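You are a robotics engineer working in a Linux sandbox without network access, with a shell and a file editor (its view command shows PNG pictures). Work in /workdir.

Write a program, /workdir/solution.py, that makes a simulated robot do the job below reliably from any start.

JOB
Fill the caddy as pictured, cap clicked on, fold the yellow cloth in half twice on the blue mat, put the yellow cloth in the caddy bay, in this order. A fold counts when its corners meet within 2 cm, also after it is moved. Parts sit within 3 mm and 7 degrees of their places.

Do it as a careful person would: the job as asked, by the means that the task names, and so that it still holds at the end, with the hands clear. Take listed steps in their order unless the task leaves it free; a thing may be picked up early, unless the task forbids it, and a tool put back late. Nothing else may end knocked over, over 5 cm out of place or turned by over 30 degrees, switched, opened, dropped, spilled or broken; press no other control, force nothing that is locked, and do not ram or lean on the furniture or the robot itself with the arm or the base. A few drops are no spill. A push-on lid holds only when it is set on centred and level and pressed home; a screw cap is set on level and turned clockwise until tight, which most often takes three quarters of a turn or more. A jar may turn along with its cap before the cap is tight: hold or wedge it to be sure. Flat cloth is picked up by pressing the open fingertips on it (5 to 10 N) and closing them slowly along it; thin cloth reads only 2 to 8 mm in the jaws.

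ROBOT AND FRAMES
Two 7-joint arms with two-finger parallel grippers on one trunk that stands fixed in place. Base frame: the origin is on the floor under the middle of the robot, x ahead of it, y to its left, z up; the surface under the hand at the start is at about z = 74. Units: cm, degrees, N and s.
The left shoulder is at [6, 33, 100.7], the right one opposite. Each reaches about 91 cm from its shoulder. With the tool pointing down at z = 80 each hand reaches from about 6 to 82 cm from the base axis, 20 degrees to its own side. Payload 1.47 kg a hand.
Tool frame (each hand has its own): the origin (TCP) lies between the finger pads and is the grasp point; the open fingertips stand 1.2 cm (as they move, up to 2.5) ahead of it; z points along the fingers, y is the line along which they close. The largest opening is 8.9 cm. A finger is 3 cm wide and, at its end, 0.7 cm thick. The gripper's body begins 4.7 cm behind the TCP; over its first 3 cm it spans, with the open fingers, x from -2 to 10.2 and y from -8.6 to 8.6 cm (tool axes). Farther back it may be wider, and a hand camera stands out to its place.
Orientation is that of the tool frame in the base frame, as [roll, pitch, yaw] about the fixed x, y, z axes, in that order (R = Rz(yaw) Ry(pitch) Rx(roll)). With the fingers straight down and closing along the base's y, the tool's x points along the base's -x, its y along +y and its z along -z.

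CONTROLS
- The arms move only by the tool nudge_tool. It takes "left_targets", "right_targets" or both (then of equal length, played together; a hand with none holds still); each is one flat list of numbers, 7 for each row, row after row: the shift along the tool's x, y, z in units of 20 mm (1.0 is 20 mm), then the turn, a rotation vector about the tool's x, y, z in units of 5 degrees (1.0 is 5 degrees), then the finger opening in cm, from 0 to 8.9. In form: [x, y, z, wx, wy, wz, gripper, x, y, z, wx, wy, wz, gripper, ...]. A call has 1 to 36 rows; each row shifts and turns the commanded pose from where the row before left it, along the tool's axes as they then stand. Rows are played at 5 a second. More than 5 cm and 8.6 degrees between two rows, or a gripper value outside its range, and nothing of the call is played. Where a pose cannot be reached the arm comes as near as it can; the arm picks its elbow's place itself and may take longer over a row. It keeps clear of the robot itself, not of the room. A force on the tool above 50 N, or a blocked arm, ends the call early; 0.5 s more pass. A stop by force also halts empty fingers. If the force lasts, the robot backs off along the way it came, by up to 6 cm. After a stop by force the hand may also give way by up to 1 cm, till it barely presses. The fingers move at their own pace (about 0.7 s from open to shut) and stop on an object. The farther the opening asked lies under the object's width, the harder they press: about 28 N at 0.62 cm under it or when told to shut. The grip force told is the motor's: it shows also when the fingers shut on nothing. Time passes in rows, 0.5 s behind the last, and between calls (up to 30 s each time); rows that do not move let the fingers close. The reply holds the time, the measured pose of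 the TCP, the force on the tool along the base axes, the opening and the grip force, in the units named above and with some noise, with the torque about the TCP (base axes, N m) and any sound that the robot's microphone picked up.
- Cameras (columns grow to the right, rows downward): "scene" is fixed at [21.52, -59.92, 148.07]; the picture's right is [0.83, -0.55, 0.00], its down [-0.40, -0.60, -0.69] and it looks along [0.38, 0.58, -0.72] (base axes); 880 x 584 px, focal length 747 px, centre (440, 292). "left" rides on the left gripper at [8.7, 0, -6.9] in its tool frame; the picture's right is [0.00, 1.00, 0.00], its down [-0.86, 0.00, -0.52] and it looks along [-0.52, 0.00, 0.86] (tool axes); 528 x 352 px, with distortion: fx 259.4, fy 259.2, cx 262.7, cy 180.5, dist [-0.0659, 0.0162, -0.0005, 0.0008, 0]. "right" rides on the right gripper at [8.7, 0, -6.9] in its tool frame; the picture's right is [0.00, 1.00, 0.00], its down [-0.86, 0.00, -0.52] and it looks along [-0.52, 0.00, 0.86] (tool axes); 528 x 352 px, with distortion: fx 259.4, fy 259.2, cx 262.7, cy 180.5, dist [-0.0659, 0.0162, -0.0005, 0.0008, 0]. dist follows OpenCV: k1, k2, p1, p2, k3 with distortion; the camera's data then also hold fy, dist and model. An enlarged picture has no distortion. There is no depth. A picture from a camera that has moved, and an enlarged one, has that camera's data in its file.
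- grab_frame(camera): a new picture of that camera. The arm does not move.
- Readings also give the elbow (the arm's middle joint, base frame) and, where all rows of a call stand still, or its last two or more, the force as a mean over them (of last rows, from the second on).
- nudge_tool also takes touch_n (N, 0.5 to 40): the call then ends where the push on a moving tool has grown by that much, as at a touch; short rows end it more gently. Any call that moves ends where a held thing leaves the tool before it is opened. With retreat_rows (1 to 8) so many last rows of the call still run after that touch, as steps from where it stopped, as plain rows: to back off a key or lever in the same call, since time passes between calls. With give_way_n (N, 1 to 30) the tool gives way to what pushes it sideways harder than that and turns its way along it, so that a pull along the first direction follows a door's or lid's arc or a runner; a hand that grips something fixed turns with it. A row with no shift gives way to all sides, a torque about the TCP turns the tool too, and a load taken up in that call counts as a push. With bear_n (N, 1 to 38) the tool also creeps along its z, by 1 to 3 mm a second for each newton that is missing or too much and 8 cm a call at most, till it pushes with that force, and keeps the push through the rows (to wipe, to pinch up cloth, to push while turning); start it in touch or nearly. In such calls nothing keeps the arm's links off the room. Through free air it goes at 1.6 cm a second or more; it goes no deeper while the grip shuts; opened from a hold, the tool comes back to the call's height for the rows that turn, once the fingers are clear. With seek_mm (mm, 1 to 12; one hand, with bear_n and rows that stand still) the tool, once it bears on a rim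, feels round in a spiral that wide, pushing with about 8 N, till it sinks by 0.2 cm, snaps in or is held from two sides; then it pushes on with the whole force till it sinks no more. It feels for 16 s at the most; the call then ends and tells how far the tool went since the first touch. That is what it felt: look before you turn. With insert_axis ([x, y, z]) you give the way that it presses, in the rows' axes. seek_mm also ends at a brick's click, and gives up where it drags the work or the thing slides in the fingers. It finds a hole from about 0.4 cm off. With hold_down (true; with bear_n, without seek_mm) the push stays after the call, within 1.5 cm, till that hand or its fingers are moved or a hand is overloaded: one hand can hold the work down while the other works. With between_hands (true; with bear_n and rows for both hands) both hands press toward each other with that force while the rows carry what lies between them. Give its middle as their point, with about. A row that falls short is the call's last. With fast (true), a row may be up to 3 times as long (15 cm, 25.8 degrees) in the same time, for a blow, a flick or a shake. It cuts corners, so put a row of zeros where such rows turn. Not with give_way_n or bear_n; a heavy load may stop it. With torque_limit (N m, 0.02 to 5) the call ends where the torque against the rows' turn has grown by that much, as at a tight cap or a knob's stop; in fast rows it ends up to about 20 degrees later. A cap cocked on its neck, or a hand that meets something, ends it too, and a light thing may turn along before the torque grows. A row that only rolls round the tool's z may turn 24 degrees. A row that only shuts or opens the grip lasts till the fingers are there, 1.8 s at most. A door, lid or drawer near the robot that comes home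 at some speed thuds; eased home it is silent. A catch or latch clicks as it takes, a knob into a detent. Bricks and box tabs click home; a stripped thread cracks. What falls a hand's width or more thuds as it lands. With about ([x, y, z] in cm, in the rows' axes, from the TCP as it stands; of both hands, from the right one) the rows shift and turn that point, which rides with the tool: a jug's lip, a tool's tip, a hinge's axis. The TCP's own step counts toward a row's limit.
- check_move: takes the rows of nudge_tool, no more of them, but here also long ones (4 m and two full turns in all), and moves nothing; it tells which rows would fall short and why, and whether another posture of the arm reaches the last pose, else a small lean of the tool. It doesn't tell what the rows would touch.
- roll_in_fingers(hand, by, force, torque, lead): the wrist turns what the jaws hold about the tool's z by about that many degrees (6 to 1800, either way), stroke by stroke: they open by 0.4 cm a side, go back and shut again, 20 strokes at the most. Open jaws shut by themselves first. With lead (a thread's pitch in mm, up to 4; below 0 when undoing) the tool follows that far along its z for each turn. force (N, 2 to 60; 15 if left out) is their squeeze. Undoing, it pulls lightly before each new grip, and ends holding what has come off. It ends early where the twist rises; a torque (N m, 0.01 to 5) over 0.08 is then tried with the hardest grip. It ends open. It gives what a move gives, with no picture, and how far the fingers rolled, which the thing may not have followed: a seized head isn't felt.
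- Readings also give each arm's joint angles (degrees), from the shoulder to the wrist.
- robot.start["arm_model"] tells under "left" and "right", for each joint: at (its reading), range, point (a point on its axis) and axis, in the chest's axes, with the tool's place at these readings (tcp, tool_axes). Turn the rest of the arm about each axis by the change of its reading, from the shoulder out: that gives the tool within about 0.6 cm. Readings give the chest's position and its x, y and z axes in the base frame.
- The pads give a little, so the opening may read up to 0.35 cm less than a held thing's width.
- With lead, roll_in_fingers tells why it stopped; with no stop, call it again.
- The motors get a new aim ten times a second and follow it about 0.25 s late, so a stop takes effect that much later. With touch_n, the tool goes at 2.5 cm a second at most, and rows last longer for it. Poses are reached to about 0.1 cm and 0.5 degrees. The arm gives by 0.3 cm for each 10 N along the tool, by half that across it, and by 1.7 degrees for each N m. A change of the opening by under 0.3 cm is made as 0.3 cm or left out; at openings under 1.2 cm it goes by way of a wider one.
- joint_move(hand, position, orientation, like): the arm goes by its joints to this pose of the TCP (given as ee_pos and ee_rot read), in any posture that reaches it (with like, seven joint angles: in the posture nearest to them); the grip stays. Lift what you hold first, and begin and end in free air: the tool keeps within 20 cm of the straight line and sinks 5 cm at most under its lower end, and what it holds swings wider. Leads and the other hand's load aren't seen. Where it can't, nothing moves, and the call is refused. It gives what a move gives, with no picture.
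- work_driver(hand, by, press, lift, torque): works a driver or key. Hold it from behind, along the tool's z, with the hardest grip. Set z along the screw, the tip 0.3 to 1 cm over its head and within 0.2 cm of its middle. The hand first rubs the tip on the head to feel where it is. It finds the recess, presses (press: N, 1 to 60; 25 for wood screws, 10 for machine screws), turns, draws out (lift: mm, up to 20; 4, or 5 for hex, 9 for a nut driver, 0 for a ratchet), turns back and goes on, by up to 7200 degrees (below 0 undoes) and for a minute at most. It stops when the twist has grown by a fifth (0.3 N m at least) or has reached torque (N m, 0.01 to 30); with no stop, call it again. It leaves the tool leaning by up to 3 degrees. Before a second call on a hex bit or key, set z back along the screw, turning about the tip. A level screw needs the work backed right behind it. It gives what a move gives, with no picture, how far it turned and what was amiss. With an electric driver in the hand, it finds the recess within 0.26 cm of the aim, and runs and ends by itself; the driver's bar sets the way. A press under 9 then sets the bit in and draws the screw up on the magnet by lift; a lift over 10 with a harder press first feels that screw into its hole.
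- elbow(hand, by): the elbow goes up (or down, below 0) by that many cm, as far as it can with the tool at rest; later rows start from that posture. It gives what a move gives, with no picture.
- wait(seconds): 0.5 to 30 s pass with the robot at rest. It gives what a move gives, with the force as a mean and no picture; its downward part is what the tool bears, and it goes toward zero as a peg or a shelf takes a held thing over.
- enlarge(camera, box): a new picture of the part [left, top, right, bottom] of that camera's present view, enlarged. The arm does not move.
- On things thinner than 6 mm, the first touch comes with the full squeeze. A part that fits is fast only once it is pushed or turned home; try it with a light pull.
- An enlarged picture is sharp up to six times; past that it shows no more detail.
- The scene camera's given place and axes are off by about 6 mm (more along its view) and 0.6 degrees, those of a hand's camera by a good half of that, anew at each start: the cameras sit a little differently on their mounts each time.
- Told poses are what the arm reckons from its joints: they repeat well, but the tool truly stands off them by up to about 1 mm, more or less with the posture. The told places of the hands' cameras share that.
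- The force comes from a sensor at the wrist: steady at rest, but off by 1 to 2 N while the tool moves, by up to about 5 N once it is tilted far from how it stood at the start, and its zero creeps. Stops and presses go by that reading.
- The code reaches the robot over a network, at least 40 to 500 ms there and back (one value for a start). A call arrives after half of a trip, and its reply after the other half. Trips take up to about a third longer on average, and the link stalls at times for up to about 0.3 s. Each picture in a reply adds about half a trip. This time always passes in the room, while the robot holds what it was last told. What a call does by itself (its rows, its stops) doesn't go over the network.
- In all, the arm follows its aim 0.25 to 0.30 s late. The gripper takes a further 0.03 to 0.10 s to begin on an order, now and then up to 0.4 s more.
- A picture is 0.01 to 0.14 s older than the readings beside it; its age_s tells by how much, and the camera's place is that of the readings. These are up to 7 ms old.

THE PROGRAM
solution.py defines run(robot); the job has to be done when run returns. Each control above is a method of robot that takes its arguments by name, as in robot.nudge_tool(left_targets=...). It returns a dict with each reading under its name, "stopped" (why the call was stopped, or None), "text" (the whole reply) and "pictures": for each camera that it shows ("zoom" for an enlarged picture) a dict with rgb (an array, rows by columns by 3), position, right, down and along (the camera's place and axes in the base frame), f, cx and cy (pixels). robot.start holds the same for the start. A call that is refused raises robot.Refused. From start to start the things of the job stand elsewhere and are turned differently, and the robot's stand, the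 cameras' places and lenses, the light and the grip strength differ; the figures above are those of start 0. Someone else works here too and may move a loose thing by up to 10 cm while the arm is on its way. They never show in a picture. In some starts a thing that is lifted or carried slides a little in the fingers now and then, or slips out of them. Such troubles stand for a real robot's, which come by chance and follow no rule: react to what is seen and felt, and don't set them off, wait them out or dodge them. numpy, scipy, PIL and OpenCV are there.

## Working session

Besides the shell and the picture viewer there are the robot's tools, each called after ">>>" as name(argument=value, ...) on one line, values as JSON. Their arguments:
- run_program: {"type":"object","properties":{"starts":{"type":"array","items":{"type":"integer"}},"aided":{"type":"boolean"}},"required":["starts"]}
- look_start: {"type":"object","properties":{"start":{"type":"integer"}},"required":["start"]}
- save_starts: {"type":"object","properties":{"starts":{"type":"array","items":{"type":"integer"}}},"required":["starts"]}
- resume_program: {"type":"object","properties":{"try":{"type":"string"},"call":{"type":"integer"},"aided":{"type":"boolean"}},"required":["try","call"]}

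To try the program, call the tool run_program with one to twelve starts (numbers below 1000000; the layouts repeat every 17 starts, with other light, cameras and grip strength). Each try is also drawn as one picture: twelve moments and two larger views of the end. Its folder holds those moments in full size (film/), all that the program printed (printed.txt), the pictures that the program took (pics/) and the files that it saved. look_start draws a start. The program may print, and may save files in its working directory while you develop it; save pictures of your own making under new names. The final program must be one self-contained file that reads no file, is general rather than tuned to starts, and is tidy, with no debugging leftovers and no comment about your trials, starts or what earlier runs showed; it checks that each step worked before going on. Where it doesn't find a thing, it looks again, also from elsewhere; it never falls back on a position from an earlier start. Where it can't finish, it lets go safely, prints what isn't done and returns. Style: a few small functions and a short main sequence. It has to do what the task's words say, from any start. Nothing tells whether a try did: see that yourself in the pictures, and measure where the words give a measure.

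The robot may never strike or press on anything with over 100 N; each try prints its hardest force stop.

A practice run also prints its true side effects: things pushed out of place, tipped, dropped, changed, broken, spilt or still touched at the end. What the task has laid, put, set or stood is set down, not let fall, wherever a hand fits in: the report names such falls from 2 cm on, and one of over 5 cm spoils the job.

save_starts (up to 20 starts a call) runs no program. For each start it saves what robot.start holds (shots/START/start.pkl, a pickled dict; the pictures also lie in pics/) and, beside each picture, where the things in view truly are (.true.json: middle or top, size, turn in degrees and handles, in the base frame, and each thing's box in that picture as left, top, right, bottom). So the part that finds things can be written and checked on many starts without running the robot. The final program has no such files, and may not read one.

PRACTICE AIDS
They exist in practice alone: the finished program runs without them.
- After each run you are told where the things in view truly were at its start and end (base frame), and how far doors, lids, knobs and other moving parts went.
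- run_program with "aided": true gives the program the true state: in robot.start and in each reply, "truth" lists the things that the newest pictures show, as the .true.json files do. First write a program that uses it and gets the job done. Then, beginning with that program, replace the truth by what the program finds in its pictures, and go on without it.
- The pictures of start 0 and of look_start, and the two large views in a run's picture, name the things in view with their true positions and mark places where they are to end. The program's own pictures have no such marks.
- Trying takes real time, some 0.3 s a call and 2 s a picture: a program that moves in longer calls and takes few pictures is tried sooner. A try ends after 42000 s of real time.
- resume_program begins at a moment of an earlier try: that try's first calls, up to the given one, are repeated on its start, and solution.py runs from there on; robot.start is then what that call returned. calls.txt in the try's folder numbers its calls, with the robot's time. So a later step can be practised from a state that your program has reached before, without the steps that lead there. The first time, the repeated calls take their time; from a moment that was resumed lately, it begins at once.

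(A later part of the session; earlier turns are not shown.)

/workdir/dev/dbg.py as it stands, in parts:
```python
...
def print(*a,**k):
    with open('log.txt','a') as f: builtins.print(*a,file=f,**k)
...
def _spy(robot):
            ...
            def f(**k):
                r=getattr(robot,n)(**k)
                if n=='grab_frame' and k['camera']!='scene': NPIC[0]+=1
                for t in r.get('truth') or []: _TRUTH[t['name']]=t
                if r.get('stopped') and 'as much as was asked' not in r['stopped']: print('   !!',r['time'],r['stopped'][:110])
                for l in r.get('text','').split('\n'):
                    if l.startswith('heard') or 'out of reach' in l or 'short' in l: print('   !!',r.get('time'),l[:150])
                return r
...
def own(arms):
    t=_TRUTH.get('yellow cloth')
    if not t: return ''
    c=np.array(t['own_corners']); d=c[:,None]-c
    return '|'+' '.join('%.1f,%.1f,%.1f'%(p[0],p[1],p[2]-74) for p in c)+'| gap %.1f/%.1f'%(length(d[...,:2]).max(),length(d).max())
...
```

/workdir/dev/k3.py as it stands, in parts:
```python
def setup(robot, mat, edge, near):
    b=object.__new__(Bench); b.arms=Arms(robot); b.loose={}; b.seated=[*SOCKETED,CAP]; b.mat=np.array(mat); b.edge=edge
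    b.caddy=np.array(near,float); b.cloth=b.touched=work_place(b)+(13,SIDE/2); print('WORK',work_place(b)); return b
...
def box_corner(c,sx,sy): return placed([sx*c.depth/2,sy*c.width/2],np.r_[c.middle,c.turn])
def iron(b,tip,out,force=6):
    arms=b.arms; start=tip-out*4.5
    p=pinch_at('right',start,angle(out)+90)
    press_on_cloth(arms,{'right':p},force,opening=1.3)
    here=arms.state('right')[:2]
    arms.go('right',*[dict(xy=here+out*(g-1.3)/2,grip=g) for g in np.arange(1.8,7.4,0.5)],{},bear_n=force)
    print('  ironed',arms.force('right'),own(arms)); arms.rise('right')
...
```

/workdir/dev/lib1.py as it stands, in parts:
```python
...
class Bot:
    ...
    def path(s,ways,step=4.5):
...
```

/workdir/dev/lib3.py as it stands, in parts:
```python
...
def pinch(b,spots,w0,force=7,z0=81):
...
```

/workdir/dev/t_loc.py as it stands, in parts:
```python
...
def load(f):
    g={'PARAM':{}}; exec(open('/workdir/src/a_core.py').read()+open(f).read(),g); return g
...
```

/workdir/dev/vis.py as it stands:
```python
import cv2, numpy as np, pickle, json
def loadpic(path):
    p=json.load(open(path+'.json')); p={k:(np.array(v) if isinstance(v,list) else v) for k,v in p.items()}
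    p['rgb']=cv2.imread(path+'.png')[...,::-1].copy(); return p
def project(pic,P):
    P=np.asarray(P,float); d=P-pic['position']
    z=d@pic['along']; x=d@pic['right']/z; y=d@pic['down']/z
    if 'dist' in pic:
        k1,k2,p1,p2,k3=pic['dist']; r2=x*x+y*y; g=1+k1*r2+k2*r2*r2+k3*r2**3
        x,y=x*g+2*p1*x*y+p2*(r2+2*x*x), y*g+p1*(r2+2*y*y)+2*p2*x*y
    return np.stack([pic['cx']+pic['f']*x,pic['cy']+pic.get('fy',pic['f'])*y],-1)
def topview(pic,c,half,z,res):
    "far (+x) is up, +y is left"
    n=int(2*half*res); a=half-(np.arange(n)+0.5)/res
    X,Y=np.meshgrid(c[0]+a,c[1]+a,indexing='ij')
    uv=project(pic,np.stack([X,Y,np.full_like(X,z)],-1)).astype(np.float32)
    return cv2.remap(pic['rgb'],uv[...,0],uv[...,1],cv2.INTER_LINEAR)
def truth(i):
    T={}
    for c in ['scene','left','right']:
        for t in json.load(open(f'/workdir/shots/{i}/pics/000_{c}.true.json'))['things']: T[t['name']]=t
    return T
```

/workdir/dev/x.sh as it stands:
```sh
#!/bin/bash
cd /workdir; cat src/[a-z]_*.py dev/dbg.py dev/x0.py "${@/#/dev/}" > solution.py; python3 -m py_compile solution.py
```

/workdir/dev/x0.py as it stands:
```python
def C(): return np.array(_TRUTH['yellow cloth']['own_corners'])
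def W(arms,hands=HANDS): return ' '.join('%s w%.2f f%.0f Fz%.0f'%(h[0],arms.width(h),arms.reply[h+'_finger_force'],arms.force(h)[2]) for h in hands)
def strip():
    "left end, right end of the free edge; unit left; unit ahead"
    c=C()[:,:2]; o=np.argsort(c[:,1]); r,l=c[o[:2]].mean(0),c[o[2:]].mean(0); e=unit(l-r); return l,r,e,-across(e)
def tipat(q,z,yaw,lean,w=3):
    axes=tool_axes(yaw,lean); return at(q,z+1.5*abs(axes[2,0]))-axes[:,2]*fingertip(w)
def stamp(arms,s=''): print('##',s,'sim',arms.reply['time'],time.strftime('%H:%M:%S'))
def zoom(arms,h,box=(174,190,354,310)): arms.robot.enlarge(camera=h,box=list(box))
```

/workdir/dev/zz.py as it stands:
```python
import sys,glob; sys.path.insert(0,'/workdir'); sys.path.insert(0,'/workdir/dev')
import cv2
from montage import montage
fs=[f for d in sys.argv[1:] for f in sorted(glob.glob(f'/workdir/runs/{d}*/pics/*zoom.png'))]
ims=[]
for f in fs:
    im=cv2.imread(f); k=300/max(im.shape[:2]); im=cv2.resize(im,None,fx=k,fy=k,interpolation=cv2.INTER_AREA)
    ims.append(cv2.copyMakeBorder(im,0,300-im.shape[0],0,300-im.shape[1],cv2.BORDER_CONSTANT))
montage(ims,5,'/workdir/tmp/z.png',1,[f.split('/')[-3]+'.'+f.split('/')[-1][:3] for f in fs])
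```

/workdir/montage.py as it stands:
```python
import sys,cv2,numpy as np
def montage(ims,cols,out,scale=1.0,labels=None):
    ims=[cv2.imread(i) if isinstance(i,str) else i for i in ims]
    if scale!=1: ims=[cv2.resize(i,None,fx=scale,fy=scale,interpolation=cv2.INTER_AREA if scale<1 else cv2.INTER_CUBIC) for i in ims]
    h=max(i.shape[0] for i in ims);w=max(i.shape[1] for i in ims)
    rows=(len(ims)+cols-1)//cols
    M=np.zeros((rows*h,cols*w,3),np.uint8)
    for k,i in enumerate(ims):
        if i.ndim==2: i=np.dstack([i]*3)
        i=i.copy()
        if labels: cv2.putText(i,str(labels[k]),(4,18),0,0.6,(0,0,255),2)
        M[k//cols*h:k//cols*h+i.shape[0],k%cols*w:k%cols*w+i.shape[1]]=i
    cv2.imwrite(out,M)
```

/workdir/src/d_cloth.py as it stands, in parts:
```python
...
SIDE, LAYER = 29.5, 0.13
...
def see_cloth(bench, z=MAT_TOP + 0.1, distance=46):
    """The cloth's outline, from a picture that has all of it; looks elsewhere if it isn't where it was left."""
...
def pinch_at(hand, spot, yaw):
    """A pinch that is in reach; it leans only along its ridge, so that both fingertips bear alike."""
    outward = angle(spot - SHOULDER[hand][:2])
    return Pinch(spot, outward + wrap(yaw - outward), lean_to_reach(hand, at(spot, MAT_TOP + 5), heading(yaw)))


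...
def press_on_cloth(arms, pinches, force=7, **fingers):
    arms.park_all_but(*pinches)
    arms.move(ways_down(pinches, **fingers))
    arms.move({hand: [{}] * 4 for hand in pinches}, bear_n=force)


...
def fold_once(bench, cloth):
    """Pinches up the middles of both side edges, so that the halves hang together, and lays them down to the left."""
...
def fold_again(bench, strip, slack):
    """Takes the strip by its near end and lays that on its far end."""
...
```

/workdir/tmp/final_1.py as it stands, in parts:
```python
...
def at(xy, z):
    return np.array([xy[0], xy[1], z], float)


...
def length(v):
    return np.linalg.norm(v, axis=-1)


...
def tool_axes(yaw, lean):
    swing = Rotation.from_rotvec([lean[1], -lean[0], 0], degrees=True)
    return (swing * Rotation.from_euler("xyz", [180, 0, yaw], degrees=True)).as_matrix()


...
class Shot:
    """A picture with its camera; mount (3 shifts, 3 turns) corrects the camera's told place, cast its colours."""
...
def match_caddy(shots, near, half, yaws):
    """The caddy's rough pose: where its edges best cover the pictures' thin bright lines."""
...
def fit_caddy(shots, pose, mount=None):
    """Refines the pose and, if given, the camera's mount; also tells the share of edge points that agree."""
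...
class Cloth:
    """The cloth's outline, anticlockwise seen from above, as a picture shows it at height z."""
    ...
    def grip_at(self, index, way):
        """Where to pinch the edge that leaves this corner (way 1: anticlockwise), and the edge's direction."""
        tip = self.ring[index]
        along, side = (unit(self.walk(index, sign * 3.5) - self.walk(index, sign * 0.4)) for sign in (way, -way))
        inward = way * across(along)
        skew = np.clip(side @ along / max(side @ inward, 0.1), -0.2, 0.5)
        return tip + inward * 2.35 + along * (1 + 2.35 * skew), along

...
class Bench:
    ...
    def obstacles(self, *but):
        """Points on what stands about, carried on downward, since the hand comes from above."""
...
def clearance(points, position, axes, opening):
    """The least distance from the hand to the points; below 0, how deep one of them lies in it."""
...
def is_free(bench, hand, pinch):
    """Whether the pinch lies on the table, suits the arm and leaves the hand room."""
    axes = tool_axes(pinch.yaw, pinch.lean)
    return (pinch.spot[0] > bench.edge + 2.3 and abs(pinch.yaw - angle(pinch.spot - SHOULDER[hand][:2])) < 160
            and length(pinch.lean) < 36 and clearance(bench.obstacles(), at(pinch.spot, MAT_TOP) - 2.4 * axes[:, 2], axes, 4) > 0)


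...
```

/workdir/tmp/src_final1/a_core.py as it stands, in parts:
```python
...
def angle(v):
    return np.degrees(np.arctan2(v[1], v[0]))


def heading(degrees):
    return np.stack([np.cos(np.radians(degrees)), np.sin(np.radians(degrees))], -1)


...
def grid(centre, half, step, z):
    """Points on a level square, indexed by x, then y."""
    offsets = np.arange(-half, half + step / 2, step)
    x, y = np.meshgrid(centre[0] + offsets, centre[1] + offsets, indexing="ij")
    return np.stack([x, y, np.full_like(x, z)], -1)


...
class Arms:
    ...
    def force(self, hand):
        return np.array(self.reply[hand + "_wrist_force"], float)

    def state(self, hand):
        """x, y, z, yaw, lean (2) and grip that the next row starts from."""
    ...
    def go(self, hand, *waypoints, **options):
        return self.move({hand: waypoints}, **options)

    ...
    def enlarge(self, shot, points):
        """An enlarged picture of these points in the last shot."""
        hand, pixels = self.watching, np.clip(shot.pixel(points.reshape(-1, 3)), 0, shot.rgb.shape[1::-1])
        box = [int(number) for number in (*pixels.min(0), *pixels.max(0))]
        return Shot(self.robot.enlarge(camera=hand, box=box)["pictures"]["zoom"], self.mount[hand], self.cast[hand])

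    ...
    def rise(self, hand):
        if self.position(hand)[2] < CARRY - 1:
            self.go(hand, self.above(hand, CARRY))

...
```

View /workdir/tmp/m.png

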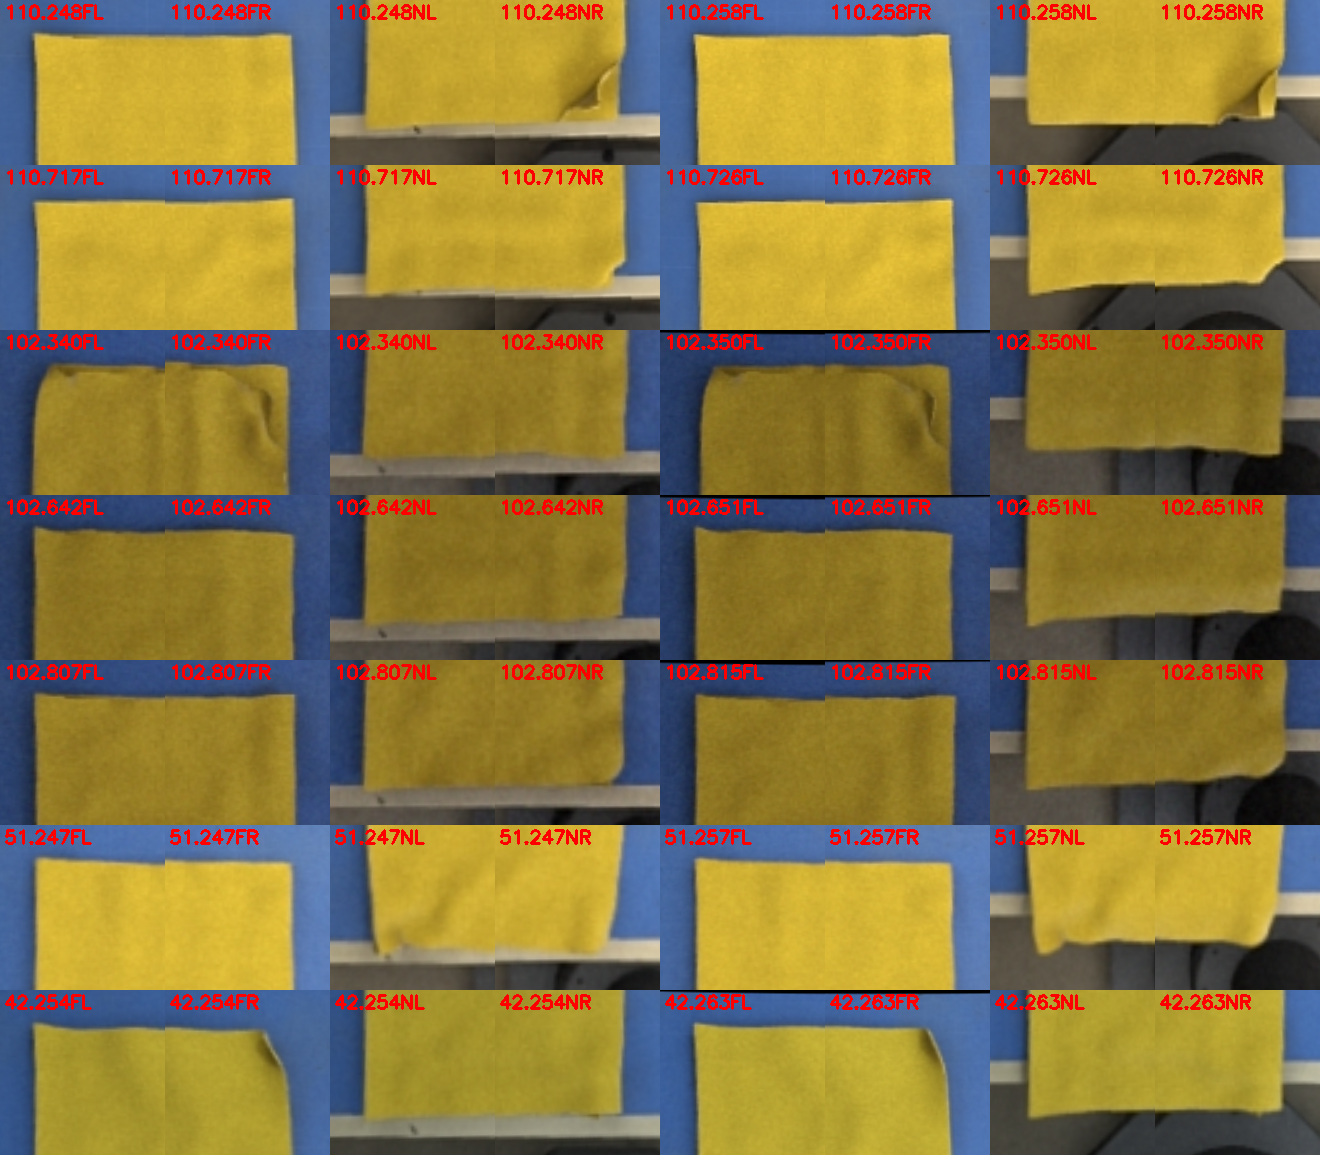

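```bash
cd /workdir; python3 - <<'E'
s=open('dev/k3.py').read()
s=s[:s.index('def iron')]+'''def iron(b,tip,out,force=5):
    arms=b.arms; start=tip-out*5.5
    p=pinch_at('right',start,angle(out)+90)
    press_on_cloth(arms,{'right':p},force,opening=1.3,height=2*LAYER)
    here=arms.state('right')[:2]
    arms.go('right',*[dict(xy=here+out*(g-1.3)/2,grip=g) for g in np.arange(1.8,7.9,0.5)],{},bear_n=force)
    print('  ironed',arms.force('right'),own(arms)); arms.rise('right')
def zooms(b,c):
    for sx in (1,-1): b.arms.enlarge(c.shot,grid(box_corner(c,sx,-1),7,14,74.3))
def run(robot):
    b=setup(_spy(robot),(70,3.5),49.68,(74.45,-17.42,-172,-0.5,-1.47)); c=see_cloth(b)
    c=fold_once(b,c); zooms(b,c)
    for sx in (-1,1): iron(b,box_corner(c,sx,-1),heading(c.turn-90+45*sx))
    c=see_cloth(b); zooms(b,c); stamp(b.arms)
    c=fold_again(b,c,3); stamp(b.arms)
'''
open('dev/k3.py','w').write(s)
E
dev/x.sh k3.py
```

```text
(no output)
```

>>> resume_program(try="056_start110", call=194, aided=true)

```text
start 110: the program ran to its end; ended at 538 s after 60 calls; force stops 0; side effects: none; picture: runs/058_start110/film.png
truly, at the start (base frame, cm): white caddy middle [74.5, -17.4, 75.4], turned -172.0 degrees; screen spray middle [60.0, -42.5, 79.3], turned 134.0 degrees; dust brush middle [56.6, -29.3, 78.4], turned -128.0 degrees; swab tube middle [53.4, -40.6, 78.0], turned -23.0 degrees; cleaning putty pot middle [58.9, -19.3, 76.1], turned -179.0 degrees; spray cap middle [83.0, -37.7, 75.4], turned 76.0 degrees; yellow cloth middle [74.4, 23.8, 75.7], its own corners [[79.6, 29.6, 74.7], [70.9, 26.5, 74.1], [64.3, 13.8, 74.2], [85.1, 21.1, 74.2]], 29% lying open; blue mat top [70.2, 3.5, 74.1], turned -90.0 degrees; caddy bay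 top [74.0, -13.9, 74.6], turned -172.0 degrees; white charging lead middle [62.6, -51.5, 74.2]; wide white plug middle [74.0, -48.8, 74.4], turned -90.0 degrees; slim white plug middle [74.0, -54.2, 74.4], turned -90.0 degrees
truly, at the end (base frame, cm): white caddy middle [74.5, -17.4, 75.4], turned -172.0 degrees; screen spray middle [83.0, -26.0, 79.8], turned 124.0 degrees; dust brush middle [78.5, -26.6, 78.9], turned -147.0 degrees; cleaning putty pot middle [69.4, -27.9, 76.5], turned -149.0 degrees; spray cap middle [83.0, -26.0, 84.1], turned 105.0 degrees; yellow cloth middle [71.7, 7.0, 74.5], its own corners [[78.3, 0.6, 75.2], [79.5, 0.3, 75.1], [79.5, 0.7, 74.4], [79.5, 0.9, 74.2]], 27% lying open; blue mat top [70.2, 3.5, 74.1], turned -90.0 degrees; caddy bay top [74.0, -14.0, 74.6], turned -172.0 degrees; marker pen middle [34.0, 53.6, 86.9], turned 5.0 degrees; desk fan speed dial middle [30.8, 67.2, 90.7], turned to 0.0 degrees (shut 0.0, open 120.0); ink pad middle [15.0, 58.6, 86.8], turned 0.0 degrees; desk fan middle [32.1, 74.1, 105.9], turned -10.0 degrees; caddy leaflet middle [99.9, 1.4, 87.3], turned -90.0 degrees
truly, parts that move: desk fan speed dial turns from 0 (shut) to 120 (open) degrees: 0 at the start, 0 to 0 on the way, 0 at the end
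```

```bash
cd /workdir; cut -c1-260 runs/058_start110/log.txt; python3 dev/zz.py 058
```

```text
WORK [51.   -0.79]
  SEE [65.42 13.43] area 754 w 29.36 d 26.46 full 0.971 turn -1.5 |52.1,-0.8,0.2 74.5,1.2,0.4 76.6,27.9,0.8 52.9,28.4,0.1| gap 37.7/37.7 409.4 01:39 #0
FOLD1 {'left': Pinch(spot=array([67.17, 26.32]), yaw=89.15746689437597, lean=array([0., 0.])), 'right': Pinch(spot=array([66.43,  0.76]), yaw=89.11284962260869, lean=array([0.06, 4.  ]))}
  pinched l w0.27 f7 Fz-0 r w0.27 f7 Fz0 |53.4,-0.8,0.2 72.6,1.5,0.3 74.5,28.0,0.9 54.3,28.5,0.1| gap 35.7/35.7
  hangs |51.8,-2.1,1.7 52.9,-4.0,2.1 81.5,-2.0,3.1 81.1,-2.0,2.6| gap 29.7/29.7
  SEE [65.53  9.87] area 422 w 14.60 d 30.00 full 0.964 turn 0.0 |51.3,3.2,0.2 53.2,4.1,3.3 81.0,2.8,0.4 80.7,2.7,0.2| gap 29.7/29.7 447.2 01:45 #1
  ironed [ 0.9 -0.1  2.4] |48.5,0.1,-1.0 48.0,-1.1,0.1 77.6,0.5,0.2 77.9,1.1,0.2| gap 30.0/30.0
  ironed [-0.4 -1.1  1.8] |48.3,-1.0,-0.8 47.8,-1.4,0.8 77.3,0.6,0.2 77.5,1.1,0.2| gap 29.8/29.8
  SEE [61.64  6.88] area 419 w 14.61 d 29.92 full 0.960 turn 3.7 |48.3,-1.0,-0.8 47.8,-1.4,0.8 77.2,0.6,0.2 77.5,1.2,0.2| gap 29.8/29.8 471.1 01:47 #2
##  sim 471.1 01:47:50
SLIDE [61.64  6.88] 3.73244309425354 [62.78  6.88] -3.73244309425354 [61.49  6.77 76.2  93.5   0.09  0.11]
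  SEE [62.8   6.79] area 425 w 14.67 d 29.94 full 0.967 turn 2.5 |49.2,-0.7,0.0 48.9,-1.1,1.2 78.4,0.3,0.2 78.6,0.8,0.2| gap 29.8/29.8 492.9 01:48 #3
EDGE left 4.435901749041869 45 |49.2,-0.7,0.0 48.9,-1.1,1.2 78.4,0.3,0.2 78.6,0.8,0.2| gap 29.8/29.8
  under [-0.3 -0.4  0.3] |49.1,-0.7,0.1 49.0,-1.0,1.4 78.4,0.3,0.2 78.6,0.8,0.2| gap 29.7/29.7
  gripped l w0.23 f28 Fz0 |49.2,-0.6,0.8 49.1,-1.2,1.4 78.4,0.3,0.2 78.6,0.8,0.2| gap 29.6/29.6
  freed l w0.23 f28 Fz0 |51.0,-0.6,3.9 50.9,-1.1,4.5 78.4,0.3,0.2 78.6,0.8,0.2| gap 27.8/28.1
  placed l w0.23 f28 Fz0 [74.9   5.69 78.52 95.15 18.17  0.01] |76.3,0.7,2.9 76.5,0.2,3.3 79.6,0.7,0.4 79.5,1.0,0.2| gap 3.3/4.4
PAT Grasp(score=0.8858252483303808, point=array([75.21,  2.4 , 77.37]), yaw=50.0, lean=array([19.28, 22.98]), opening=0) |78.3,0.6,1.3 79.5,0.3,1.0 79.5,0.7,0.3 79.5,1.0,0.2| gap 1.3/1.7
  patted |78.3,0.6,1.2 79.5,0.3,1.1 79.5,0.7,0.4 79.5,0.9,0.2| gap 1.2/1.6
  SEE [71.13  7.11] area 211 w 14.88 d 14.67 full 0.965 turn 4.4 |78.3,0.6,1.2 79.5,0.3,1.1 79.5,0.7,0.4 79.5,0.9,0.2| gap 1.2/1.6 537.7 01:51 #4
PACKET pose [62.81  6.79  2.55] strip 29.92119391633841 14.605741389058036 extent [ 1.03 -7.53] [15.88  7.62] |78.3,0.6,1.2 79.5,0.3,1.1 79.5,0.7,0.4 79.5,0.9,0.2| gap 1.2/1.6
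  fringe 1.25 |78.3,0.6,1.2 79.5,0.3,1.1 79.5,0.7,0.4 79.5,0.9,0.2| gap 1.2/1.6
##  sim 537.7 01:51:17
```

View /workdir/tmp/z.png

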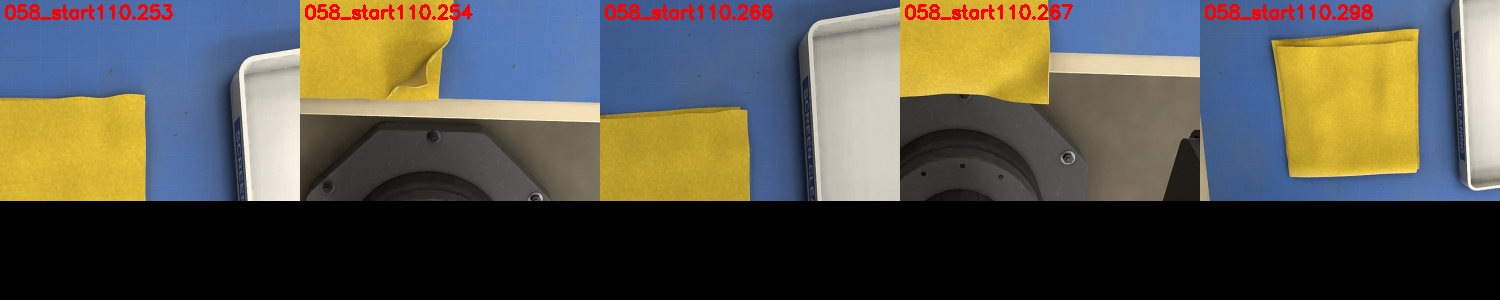

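```bash
cd /workdir; cat > dev/t_follow.py <<'E'
import sys,glob,pickle,os,re; sys.path.insert(0,'/workdir'); sys.path.insert(0,'/workdir/dev')
from vis import *
import importlib.util
from multiprocessing import Pool
spec=importlib.util.spec_from_file_location('S','/workdir/tmp/final_1.py'); S=importlib.util.module_from_spec(spec); spec.loader.exec_module(S)
D=pickle.load(open('/workdir/tmp/outlines.pkl','rb'))
def one(d):
    l=[l for l in open(d+'/log.txt') if l.startswith('CAL')][-1]; v=np.array(re.search(r'\[(.*?)\]',l)[1].split(),float); out=[]
    for n,f,a,*_ in D[d][::3]:
        if 'left' in f: continue
        shot=S.Shot(loadpic(f[:-4]),v[5:]); rough=S.match_caddy([shot],v[:5],13,v[2]+np.arange(-42,43,3.0))
        pose,share=S.fit_caddy([shot],np.r_[rough[:3],v[3:5]]); out.append((share,S.length(pose[:2]-v[:2]),pose[2]-v[2]))
    return d,out
if __name__=='__main__':
    for d,o in Pool(2).map(one,[d for d in D if '/054_' in d]): print(d[-8:],' '.join('%.2f:%.1f/%.0f'%x for x in o))
E
time python3 dev/t_follow.py
```

```text
4_start0 0.72:0.2/0 0.73:0.2/0 0.78:0.1/-0 0.51:0.2/0 0.73:0.2/-0 0.77:0.2/0 0.72:0.2/0 0.75:0.2/-0
4_start1 0.67:0.1/0 0.45:0.2/0 0.24:0.1/-0 0.17:0.9/0 0.27:0.2/0 0.68:0.1/-0 0.67:0.2/-0 0.66:0.1/0
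_start11 0.23:3.0/-0 0.23:3.1/-0 0.18:3.4/-0 0.17:3.2/-0 0.26:3.0/-0 0.24:3.1/0 0.17:3.5/0 0.16:3.2/-0 0.13:3.2/0
_start13 0.47:0.1/0 0.23:0.2/0 0.10:4.8/2 0.83:0.0/-0 0.17:0.3/0 0.17:0.3/0 0.40:0.2/0 0.18:0.3/0 0.33:0.1/0 0.31:0.2/0 0.48:0.1/0 0.79:0.1/0
_start14 0.23:0.1/-0 0.37:0.1/-0 0.26:2.6/0 0.23:0.0/0 0.26:2.7/0 0.24:2.7/-0 0.20:0.1/0 0.35:0.1/0 0.21:0.1/-0 0.22:0.1/0
_start16 0.49:0.0/-0 0.50:0.0/-0 0.54:0.0/-0 0.48:0.0/-0 0.50:0.0/-0 0.54:0.0/-0 0.47:0.0/-0 0.44:0.0/-0 0.53:0.0/-0 0.39:0.0/-0
4_start2 0.63:0.1/0 0.57:0.1/0 0.61:0.1/0 0.42:0.2/0 0.51:0.1/0 0.44:0.1/0 0.61:0.1/0 0.66:0.0/-0 0.42:0.1/0 0.61:0.1/0 0.43:0.2/-0
4_start3 0.82:0.1/-0 0.41:0.1/-0 0.56:0.1/-0 0.85:0.1/-0 0.74:0.0/-0 0.85:0.1/-0 0.67:0.1/0 0.84:0.1/-0 0.87:0.1/-0 0.83:0.1/-0
4_start4 0.60:0.0/0 0.27:0.0/0 0.62:0.0/0 0.45:0.1/0 0.53:0.0/0 0.58:0.0/0 0.62:0.1/-0 0.65:0.0/0 0.45:0.0/0 0.47:0.0/0 0.46:0.0/0
4_start5 0.27:0.1/0 0.30:0.1/-0 0.97:0.1/0 0.66:0.0/0 0.21:0.0/-0 0.26:0.1/0 0.23:0.1/0 0.18:2.3/0 0.80:0.1/-0 0.29:0.1/0 0.74:0.0/-0 0.24:0.1/-0
4_start8 0.46:0.1/-0 0.76:0.0/0 0.16:0.1/0 0.42:0.1/0 0.60:0.1/0 0.00:187.1/-0 0.48:0.0/-0 0.50:0.0/0 0.00:187.1/-0 0.39:0.0/0 0.37:0.0/0 0.50:0.0/-0
4_start9 0.53:0.1/0 0.81:0.1/-0 0.81:0.1/-0 0.47:0.1/-0 0.46:0.1/0 0.17:0.2/0 0.54:0.2/0 0.82:0.1/-0 0.83:0.1/0
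real	0m16.222s
user	0m29.450s
sys	0m0.916s
```

```bash
cd /workdir; cat > dev/t_draw.py <<'E'
import sys,glob; sys.path.insert(0,'/workdir'); sys.path.insert(0,'/workdir/dev')
from vis import *
from itertools import product
import importlib.util
spec=importlib.util.spec_from_file_location('S',sys.argv[1]); S=importlib.util.module_from_spec(spec); spec.loader.exec_module(S)
np.set_printoptions(precision=1,suppress=True,linewidth=200,legacy='1.25')
b=object.__new__(S.Bench); b.loose={}; b.seated=[*S.SOCKETED,S.CAP]; b.mat=np.array([70.2,3.5]); b.edge=49.7; b.caddy=np.array([74.45,-17.42,-172,-0.5,-1.47])
for n in (324,335,346,358):
    f=glob.glob('/workdir/runs/056_start110/pics/%03d_*.png'%n)[0]; p=loadpic(f[:-4]); C=S.Cloth(S.Shot(p,np.zeros(6)),np.array([70,0.]),74.2)
    print(n,C.middle,C.area)
    for i in C.corners:
        if C.angles[i]<160:
            r=[]
            for way,hand,w in product((1,-1),S.HANDS,(1,-1)):
                spot,along=C.grip_at(i,way); pinch=S.pinch_at(hand,spot,S.angle(along*w)); axes=S.tool_axes(pinch.yaw,pinch.lean)
                r.append('%s%s y%4.0f l%2.0f c%4.1f'%(hand[0],'+' if S.is_free(b,hand,pinch) else '-',pinch.yaw,S.length(pinch.lean),S.clearance(b.obstacles(),S.at(pinch.spot,S.MAT_TOP)-2.4*axes[:,2],axes,4)))
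            print('  ',C.ring[i],'%3.0f'%C.angles[i],' | '.join(r))
E
python3 dev/t_draw.py tmp/final_1.py
```

```text
324 [ 73.5 -14.7] 195.42500000000004
   [ 66.8 -21.4]  97 l- y   1 l40 c-0.4 | l- y-179 l40 c-0.4 | r+ y   1 l 0 c 0.2 | r- y 181 l 0 c 0.8 | l- y  94 l40 c-1.7 | l- y -86 l40 c-0.7 | r+ y  94 l 0 c 0.4 | r- y -86 l 0 c-1.3
   [ 81.2 -20.9] 108 l- y  88 l40 c-2.1 | l- y -92 l40 c-0.5 | r- y  88 l40 c-2.1 | r- y -92 l40 c-2.1 | l- y-176 l40 c-1.6 | l- y   4 l40 c-0.7 | r- y 184 l18 c-0.4 | r- y   4 l18 c-0.7
   [79.3 -6.7]  99 l- y-168 l40 c-0.7 | l- y  12 l40 c 0.3 | r- y 192 l21 c 0.1 | r+ y  12 l21 c 0.3 | l- y -75 l40 c-0.8 | l- y 105 l40 c-0.8 | r- y -75 l40 c-5.2 | r- y 105 l40 c-1.2
   [ 65.5 -10.5]  93 l- y -78 l27 c-0.2 | l- y 102 l27 c-0.2 | r+ y -78 l 0 c 0.5 | r+ y 102 l 0 c 0.5 | l- y  15 l34 c-0.4 | l- y-165 l34 c-0.4 | r+ y  15 l 0 c 1.0 | r- y 195 l 0 c 1.0
335 [77.   7.7] 110.69000000000003
   [72.8  4.2]  95 l+ y  20 l12 c 5.0 | l+ y-160 l12 c 2.9 | r+ y  20 l24 c 4.5 | r- y 200 l24 c 2.1 | l+ y 110 l21 c 8.0 | l+ y -70 l21 c 7.5 | r- y 110 l40 c 1.3 | r- y -70 l40 c-2.1
   [74.8  4. ]  16 l+ y -11 l20 c 4.3 | l- y-191 l20 c 4.3 | r- y -11 l40 c 4.7 | r- y 169 l40 c 4.7 | l- y  33 l40 c-0.2 | l- y-147 l40 c-2.1 | r+ y  33 l31 c 0.0 | r- y-147 l31 c-1.6
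   [78.7  1.7]  90 l- y  59 l40 c 0.4 | l- y-121 l40 c-2.1 | r- y  59 l38 c 0.6 | r- y-121 l38 c-2.1 | l+ y 137 l28 c 4.6 | l+ y -43 l28 c 4.6 | r- y 137 l40 c 5.2 | r- y -43 l40 c 5.2
   [82.7  5.9] 115 l- y 105 l40 c 5.9 | l- y -75 l40 c 5.9 | r- y 105 l40 c 1.3 | r- y -75 l40 c-2.0 | l- y-141 l40 c-1.6 | l- y  39 l40 c 1.3 | r- y-141 l40 c-1.6 | r- y  39 l40 c 1.3
   [82.7 10.8]  81 l- y  88 l40 c 3.0 | l- y -92 l40 c 3.8 | r- y  88 l40 c 2.3 | r- y -92 l40 c-0.9 | l+ y-172 l27 c 7.5 | l+ y   8 l27 c 5.1 | r- y 188 l40 c 7.7 | r- y   8 l40 c 7.7
   [82.7 14.6]  84 l+ y-169 l29 c 7.5 | l+ y  11 l29 c 5.5 | r- y 191 l40 c 7.2 | r- y  11 l40 c 7.5 | l- y -92 l40 c 3.9 | l- y  88 l40 c 3.1 | r- y -92 l40 c-0.4 | r- y  88 l40 c 3.6
   [74.4 13.5] 150 l+ y-157 l13 c 5.9 | l+ y  23 l13 c 7.7 | r- y 203 l35 c 4.1 | r+ y  23 l35 c 5.6 | l+ y  -2 l10 c 8.6 | l- y-182 l10 c 9.4 | r- y  -2 l40 c 9.8 | r- y 178 l40 c 9.8
   [69.8 11.1] 103 l+ y -65 l 5 c 6.6 | l+ y 115 l 5 c11.9 | r- y -65 l40 c-0.9 | r- y 115 l40 c 1.9 | l+ y  28 l 5 c 7.8 | l+ y-152 l 5 c 5.0 | r+ y  28 l24 c 5.8 | r- y 208 l24 c 3.2
346 [76.2  8.5] 121.76500000000003
   [69.7  8.5] 126 l+ y -66 l 7 c 5.9 | l+ y 114 l 7 c10.5 | r- y -66 l40 c-1.8 | r- y 114 l40 c 1.3 | l- y  78 l40 c 8.5 | l- y-102 l40 c 9.6 | r- y  78 l40 c 1.3 | r- y-102 l40 c-1.9
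   [72.8  3.8] 111 l+ y  20 l11 c 4.5 | l+ y-160 l11 c 2.7 | r+ y  20 l22 c 4.3 | r- y 200 l22 c 1.8 | l+ y 121 l17 c 6.8 | l+ y -59 l17 c 6.5 | r- y 121 l40 c 7.4 | r- y -59 l40 c 7.4
   [78.5  2.1]  91 l- y  55 l40 c 0.8 | l- y-125 l40 c-2.1 | r- y  55 l37 c 1.1 | r- y-125 l37 c-2.1 | l+ y 133 l28 c 5.3 | l+ y -47 l28 c 5.3 | r- y 133 l40 c 5.8 | r- y -47 l40 c 5.8
   [79.9  3.5] 100 l- y  86 l40 c 5.1 | l- y -94 l40 c 5.9 | r- y  86 l40 c 1.3 | r- y -94 l40 c-1.2 | l+ y-178 l26 c 3.7 | l+ y   2 l26 c 3.8 | r- y 182 l40 c 3.5 | r- y   2 l40 c 3.5
   [81.9  6.1] 122 l- y  84 l40 c 2.8 | l- y -96 l40 c 3.8 | r- y  84 l40 c 1.3 | r- y -96 l40 c-2.1 | l- y-144 l40 c-1.1 | l- y  36 l40 c 1.3 | r- y-144 l40 c-1.1 | r- y  36 l40 c 1.3
   [82.4 15.1]  90 l+ y-171 l27 c 7.7 | l+ y   9 l27 c 5.3 | r- y 189 l40 c 7.9 | r- y   9 l40 c 7.9 | l- y -88 l40 c 4.9 | l- y  92 l40 c 4.5 | r- y -88 l40 c 0.1 | r- y  92 l40 c 4.1
   [70.1 13.2]  98 l+ y -76 l 6 c 8.5 | l+ y 104 l 6 c12.7 | r- y -76 l40 c-0.3 | r- y 104 l40 c 3.6 | l+ y  13 l 3 c 9.4 | l+ y-167 l 3 c 9.0 | r+ y  13 l29 c 8.5 | r+ y 193 l29 c 8.2
358 [76.3  9.1] 123.52000000000002
   [69.5 10.3] 114 l+ y -71 l 5 c 6.5 | l+ y 109 l 5 c11.9 | r- y -71 l40 c-0.9 | r- y 109 l40 c 1.7 | l- y  62 l40 c 1.3 | l- y-118 l40 c-1.0 | r+ y  62 l30 c 3.5 | r- y-118 l30 c-0.5
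   [72.2  5.1] 110 l+ y  17 l 8 c 6.0 | l+ y-163 l 8 c 4.6 | r+ y  17 l24 c 5.4 | r- y 197 l24 c 3.7 | l+ y 115 l16 c 8.5 | l+ y -65 l16 c 6.8 | r- y 115 l40 c 1.4 | r- y -65 l40 c-2.1
   [78.1  2.6]  89 l- y  51 l40 c 1.1 | l- y-129 l40 c-2.1 | r+ y  51 l35 c 1.6 | r- y-129 l35 c-2.1 | l+ y 128 l29 c 6.2 | l+ y -52 l29 c 6.2 | r- y 128 l40 c 6.4 | r- y -52 l40 c 6.4
   [79.8  4.1] 100 l- y  87 l40 c 5.6 | l- y -93 l40 c 6.2 | r- y  87 l40 c 1.3 | r- y -93 l40 c-1.3 | l+ y-174 l26 c 3.6 | l+ y   6 l26 c 4.2 | r- y 186 l40 c 3.2 | r- y   6 l40 c 3.4
   [81.5  6.5] 130 l- y  76 l40 c 0.8 | l- y-104 l40 c 2.5 | r- y  76 l40 c 1.3 | r- y-104 l40 c-2.1 | l- y-136 l40 c-1.8 | l- y  44 l40 c 1.3 | r- y-136 l40 c-1.8 | r- y  44 l40 c 1.3
   [82.7 15.6]  94 l+ y-174 l27 c 7.6 | l+ y   6 l27 c 5.3 | r- y 186 l40 c 7.8 | r- y   6 l40 c 7.8 | l- y -88 l40 c 4.6 | l- y  92 l40 c 4.3 | r- y -88 l40 c 0.5 | r- y  92 l40 c 3.8
   [70.8 15. ]  97 l+ y -85 l10 c10.7 | l+ y  95 l10 c12.2 | r- y -85 l40 c 0.9 | r- y  95 l40 c 4.9 | l+ y   6 l 2 c 9.5 | l+ y-174 l 2 c11.4 | r- y   6 l36 c11.0 | r- y 186 l36 c11.0
```

```bash
cd /workdir; ls runs/056_start110/pics | grep png | awk -F_ '$1>=324 && $1<=376' | tr '\n' ' '; sed -n '280,327p' runs/056_start110/calls.txt | tr '\n' ';'; python3 - <<'E'
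import json,glob,numpy as np
for n in range(324,375):
    for f in glob.glob('runs/056_start110/pics/%03d_*.json'%n):
        if 'true' in f: continue
        p=json.load(open(f)); print(f.split('/')[-1][:-5],np.round(p['position'],0),end=' | ')
E
```

```text
324_right.png 335_right.png 346_right.png 358_right.png 372_right.png 374_right.png 280 604.0 s grab_frame;281 606.6 s nudge_tool;282 608.1 s nudge_tool;283 613.7 s nudge_tool;284 615.0 s nudge_tool;285 616.0 s nudge_tool;286 623.0 s nudge_tool;287 624.9 s nudge_tool;288 626.1 s nudge_tool;289 628.7 s nudge_tool;290 628.8 s grab_frame;291 632.2 s nudge_tool;292 636.0 s nudge_tool;293 637.5 s nudge_tool;294 638.8 s nudge_tool;295 640.0 s nudge_tool;296 641.7 s nudge_tool;297 642.9 s nudge_tool;298 644.6 s nudge_tool;299 648.5 s nudge_tool;300 651.7 s nudge_tool;301 651.8 s grab_frame;302 654.5 s nudge_tool;303 658.1 s nudge_tool;304 659.6 s nudge_tool;305 660.9 s nudge_tool;306 662.9 s nudge_tool;307 664.8 s nudge_tool;308 666.8 s nudge_tool;309 668.4 s nudge_tool;310 672.3 s nudge_tool;311 674.9 s nudge_tool;312 675.0 s grab_frame;313 677.7 s nudge_tool;314 681.8 s nudge_tool;315 683.2 s nudge_tool;316 688.9 s nudge_tool;317 691.5 s nudge_tool;318 692.6 s nudge_tool;319 700.6 s nudge_tool;320 701.4 s nudge_tool;321 703.3 s nudge_tool;322 704.5 s nudge_tool;323 708.4 s nudge_tool;324 711.9 s nudge_tool;325 711.9 s grab_frame;326 714.0 s nudge_tool;327 714.1 s grab_frame;324_right [ 76. -15. 120.] | 335_right [ 65.   6. 120.] | 346_right [ 72.   3. 119.] | 358_right [ 71.   3. 119.] | 372_right [ 62.  13. 120.] | 374_right [ 61.  10. 120.] | 
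```

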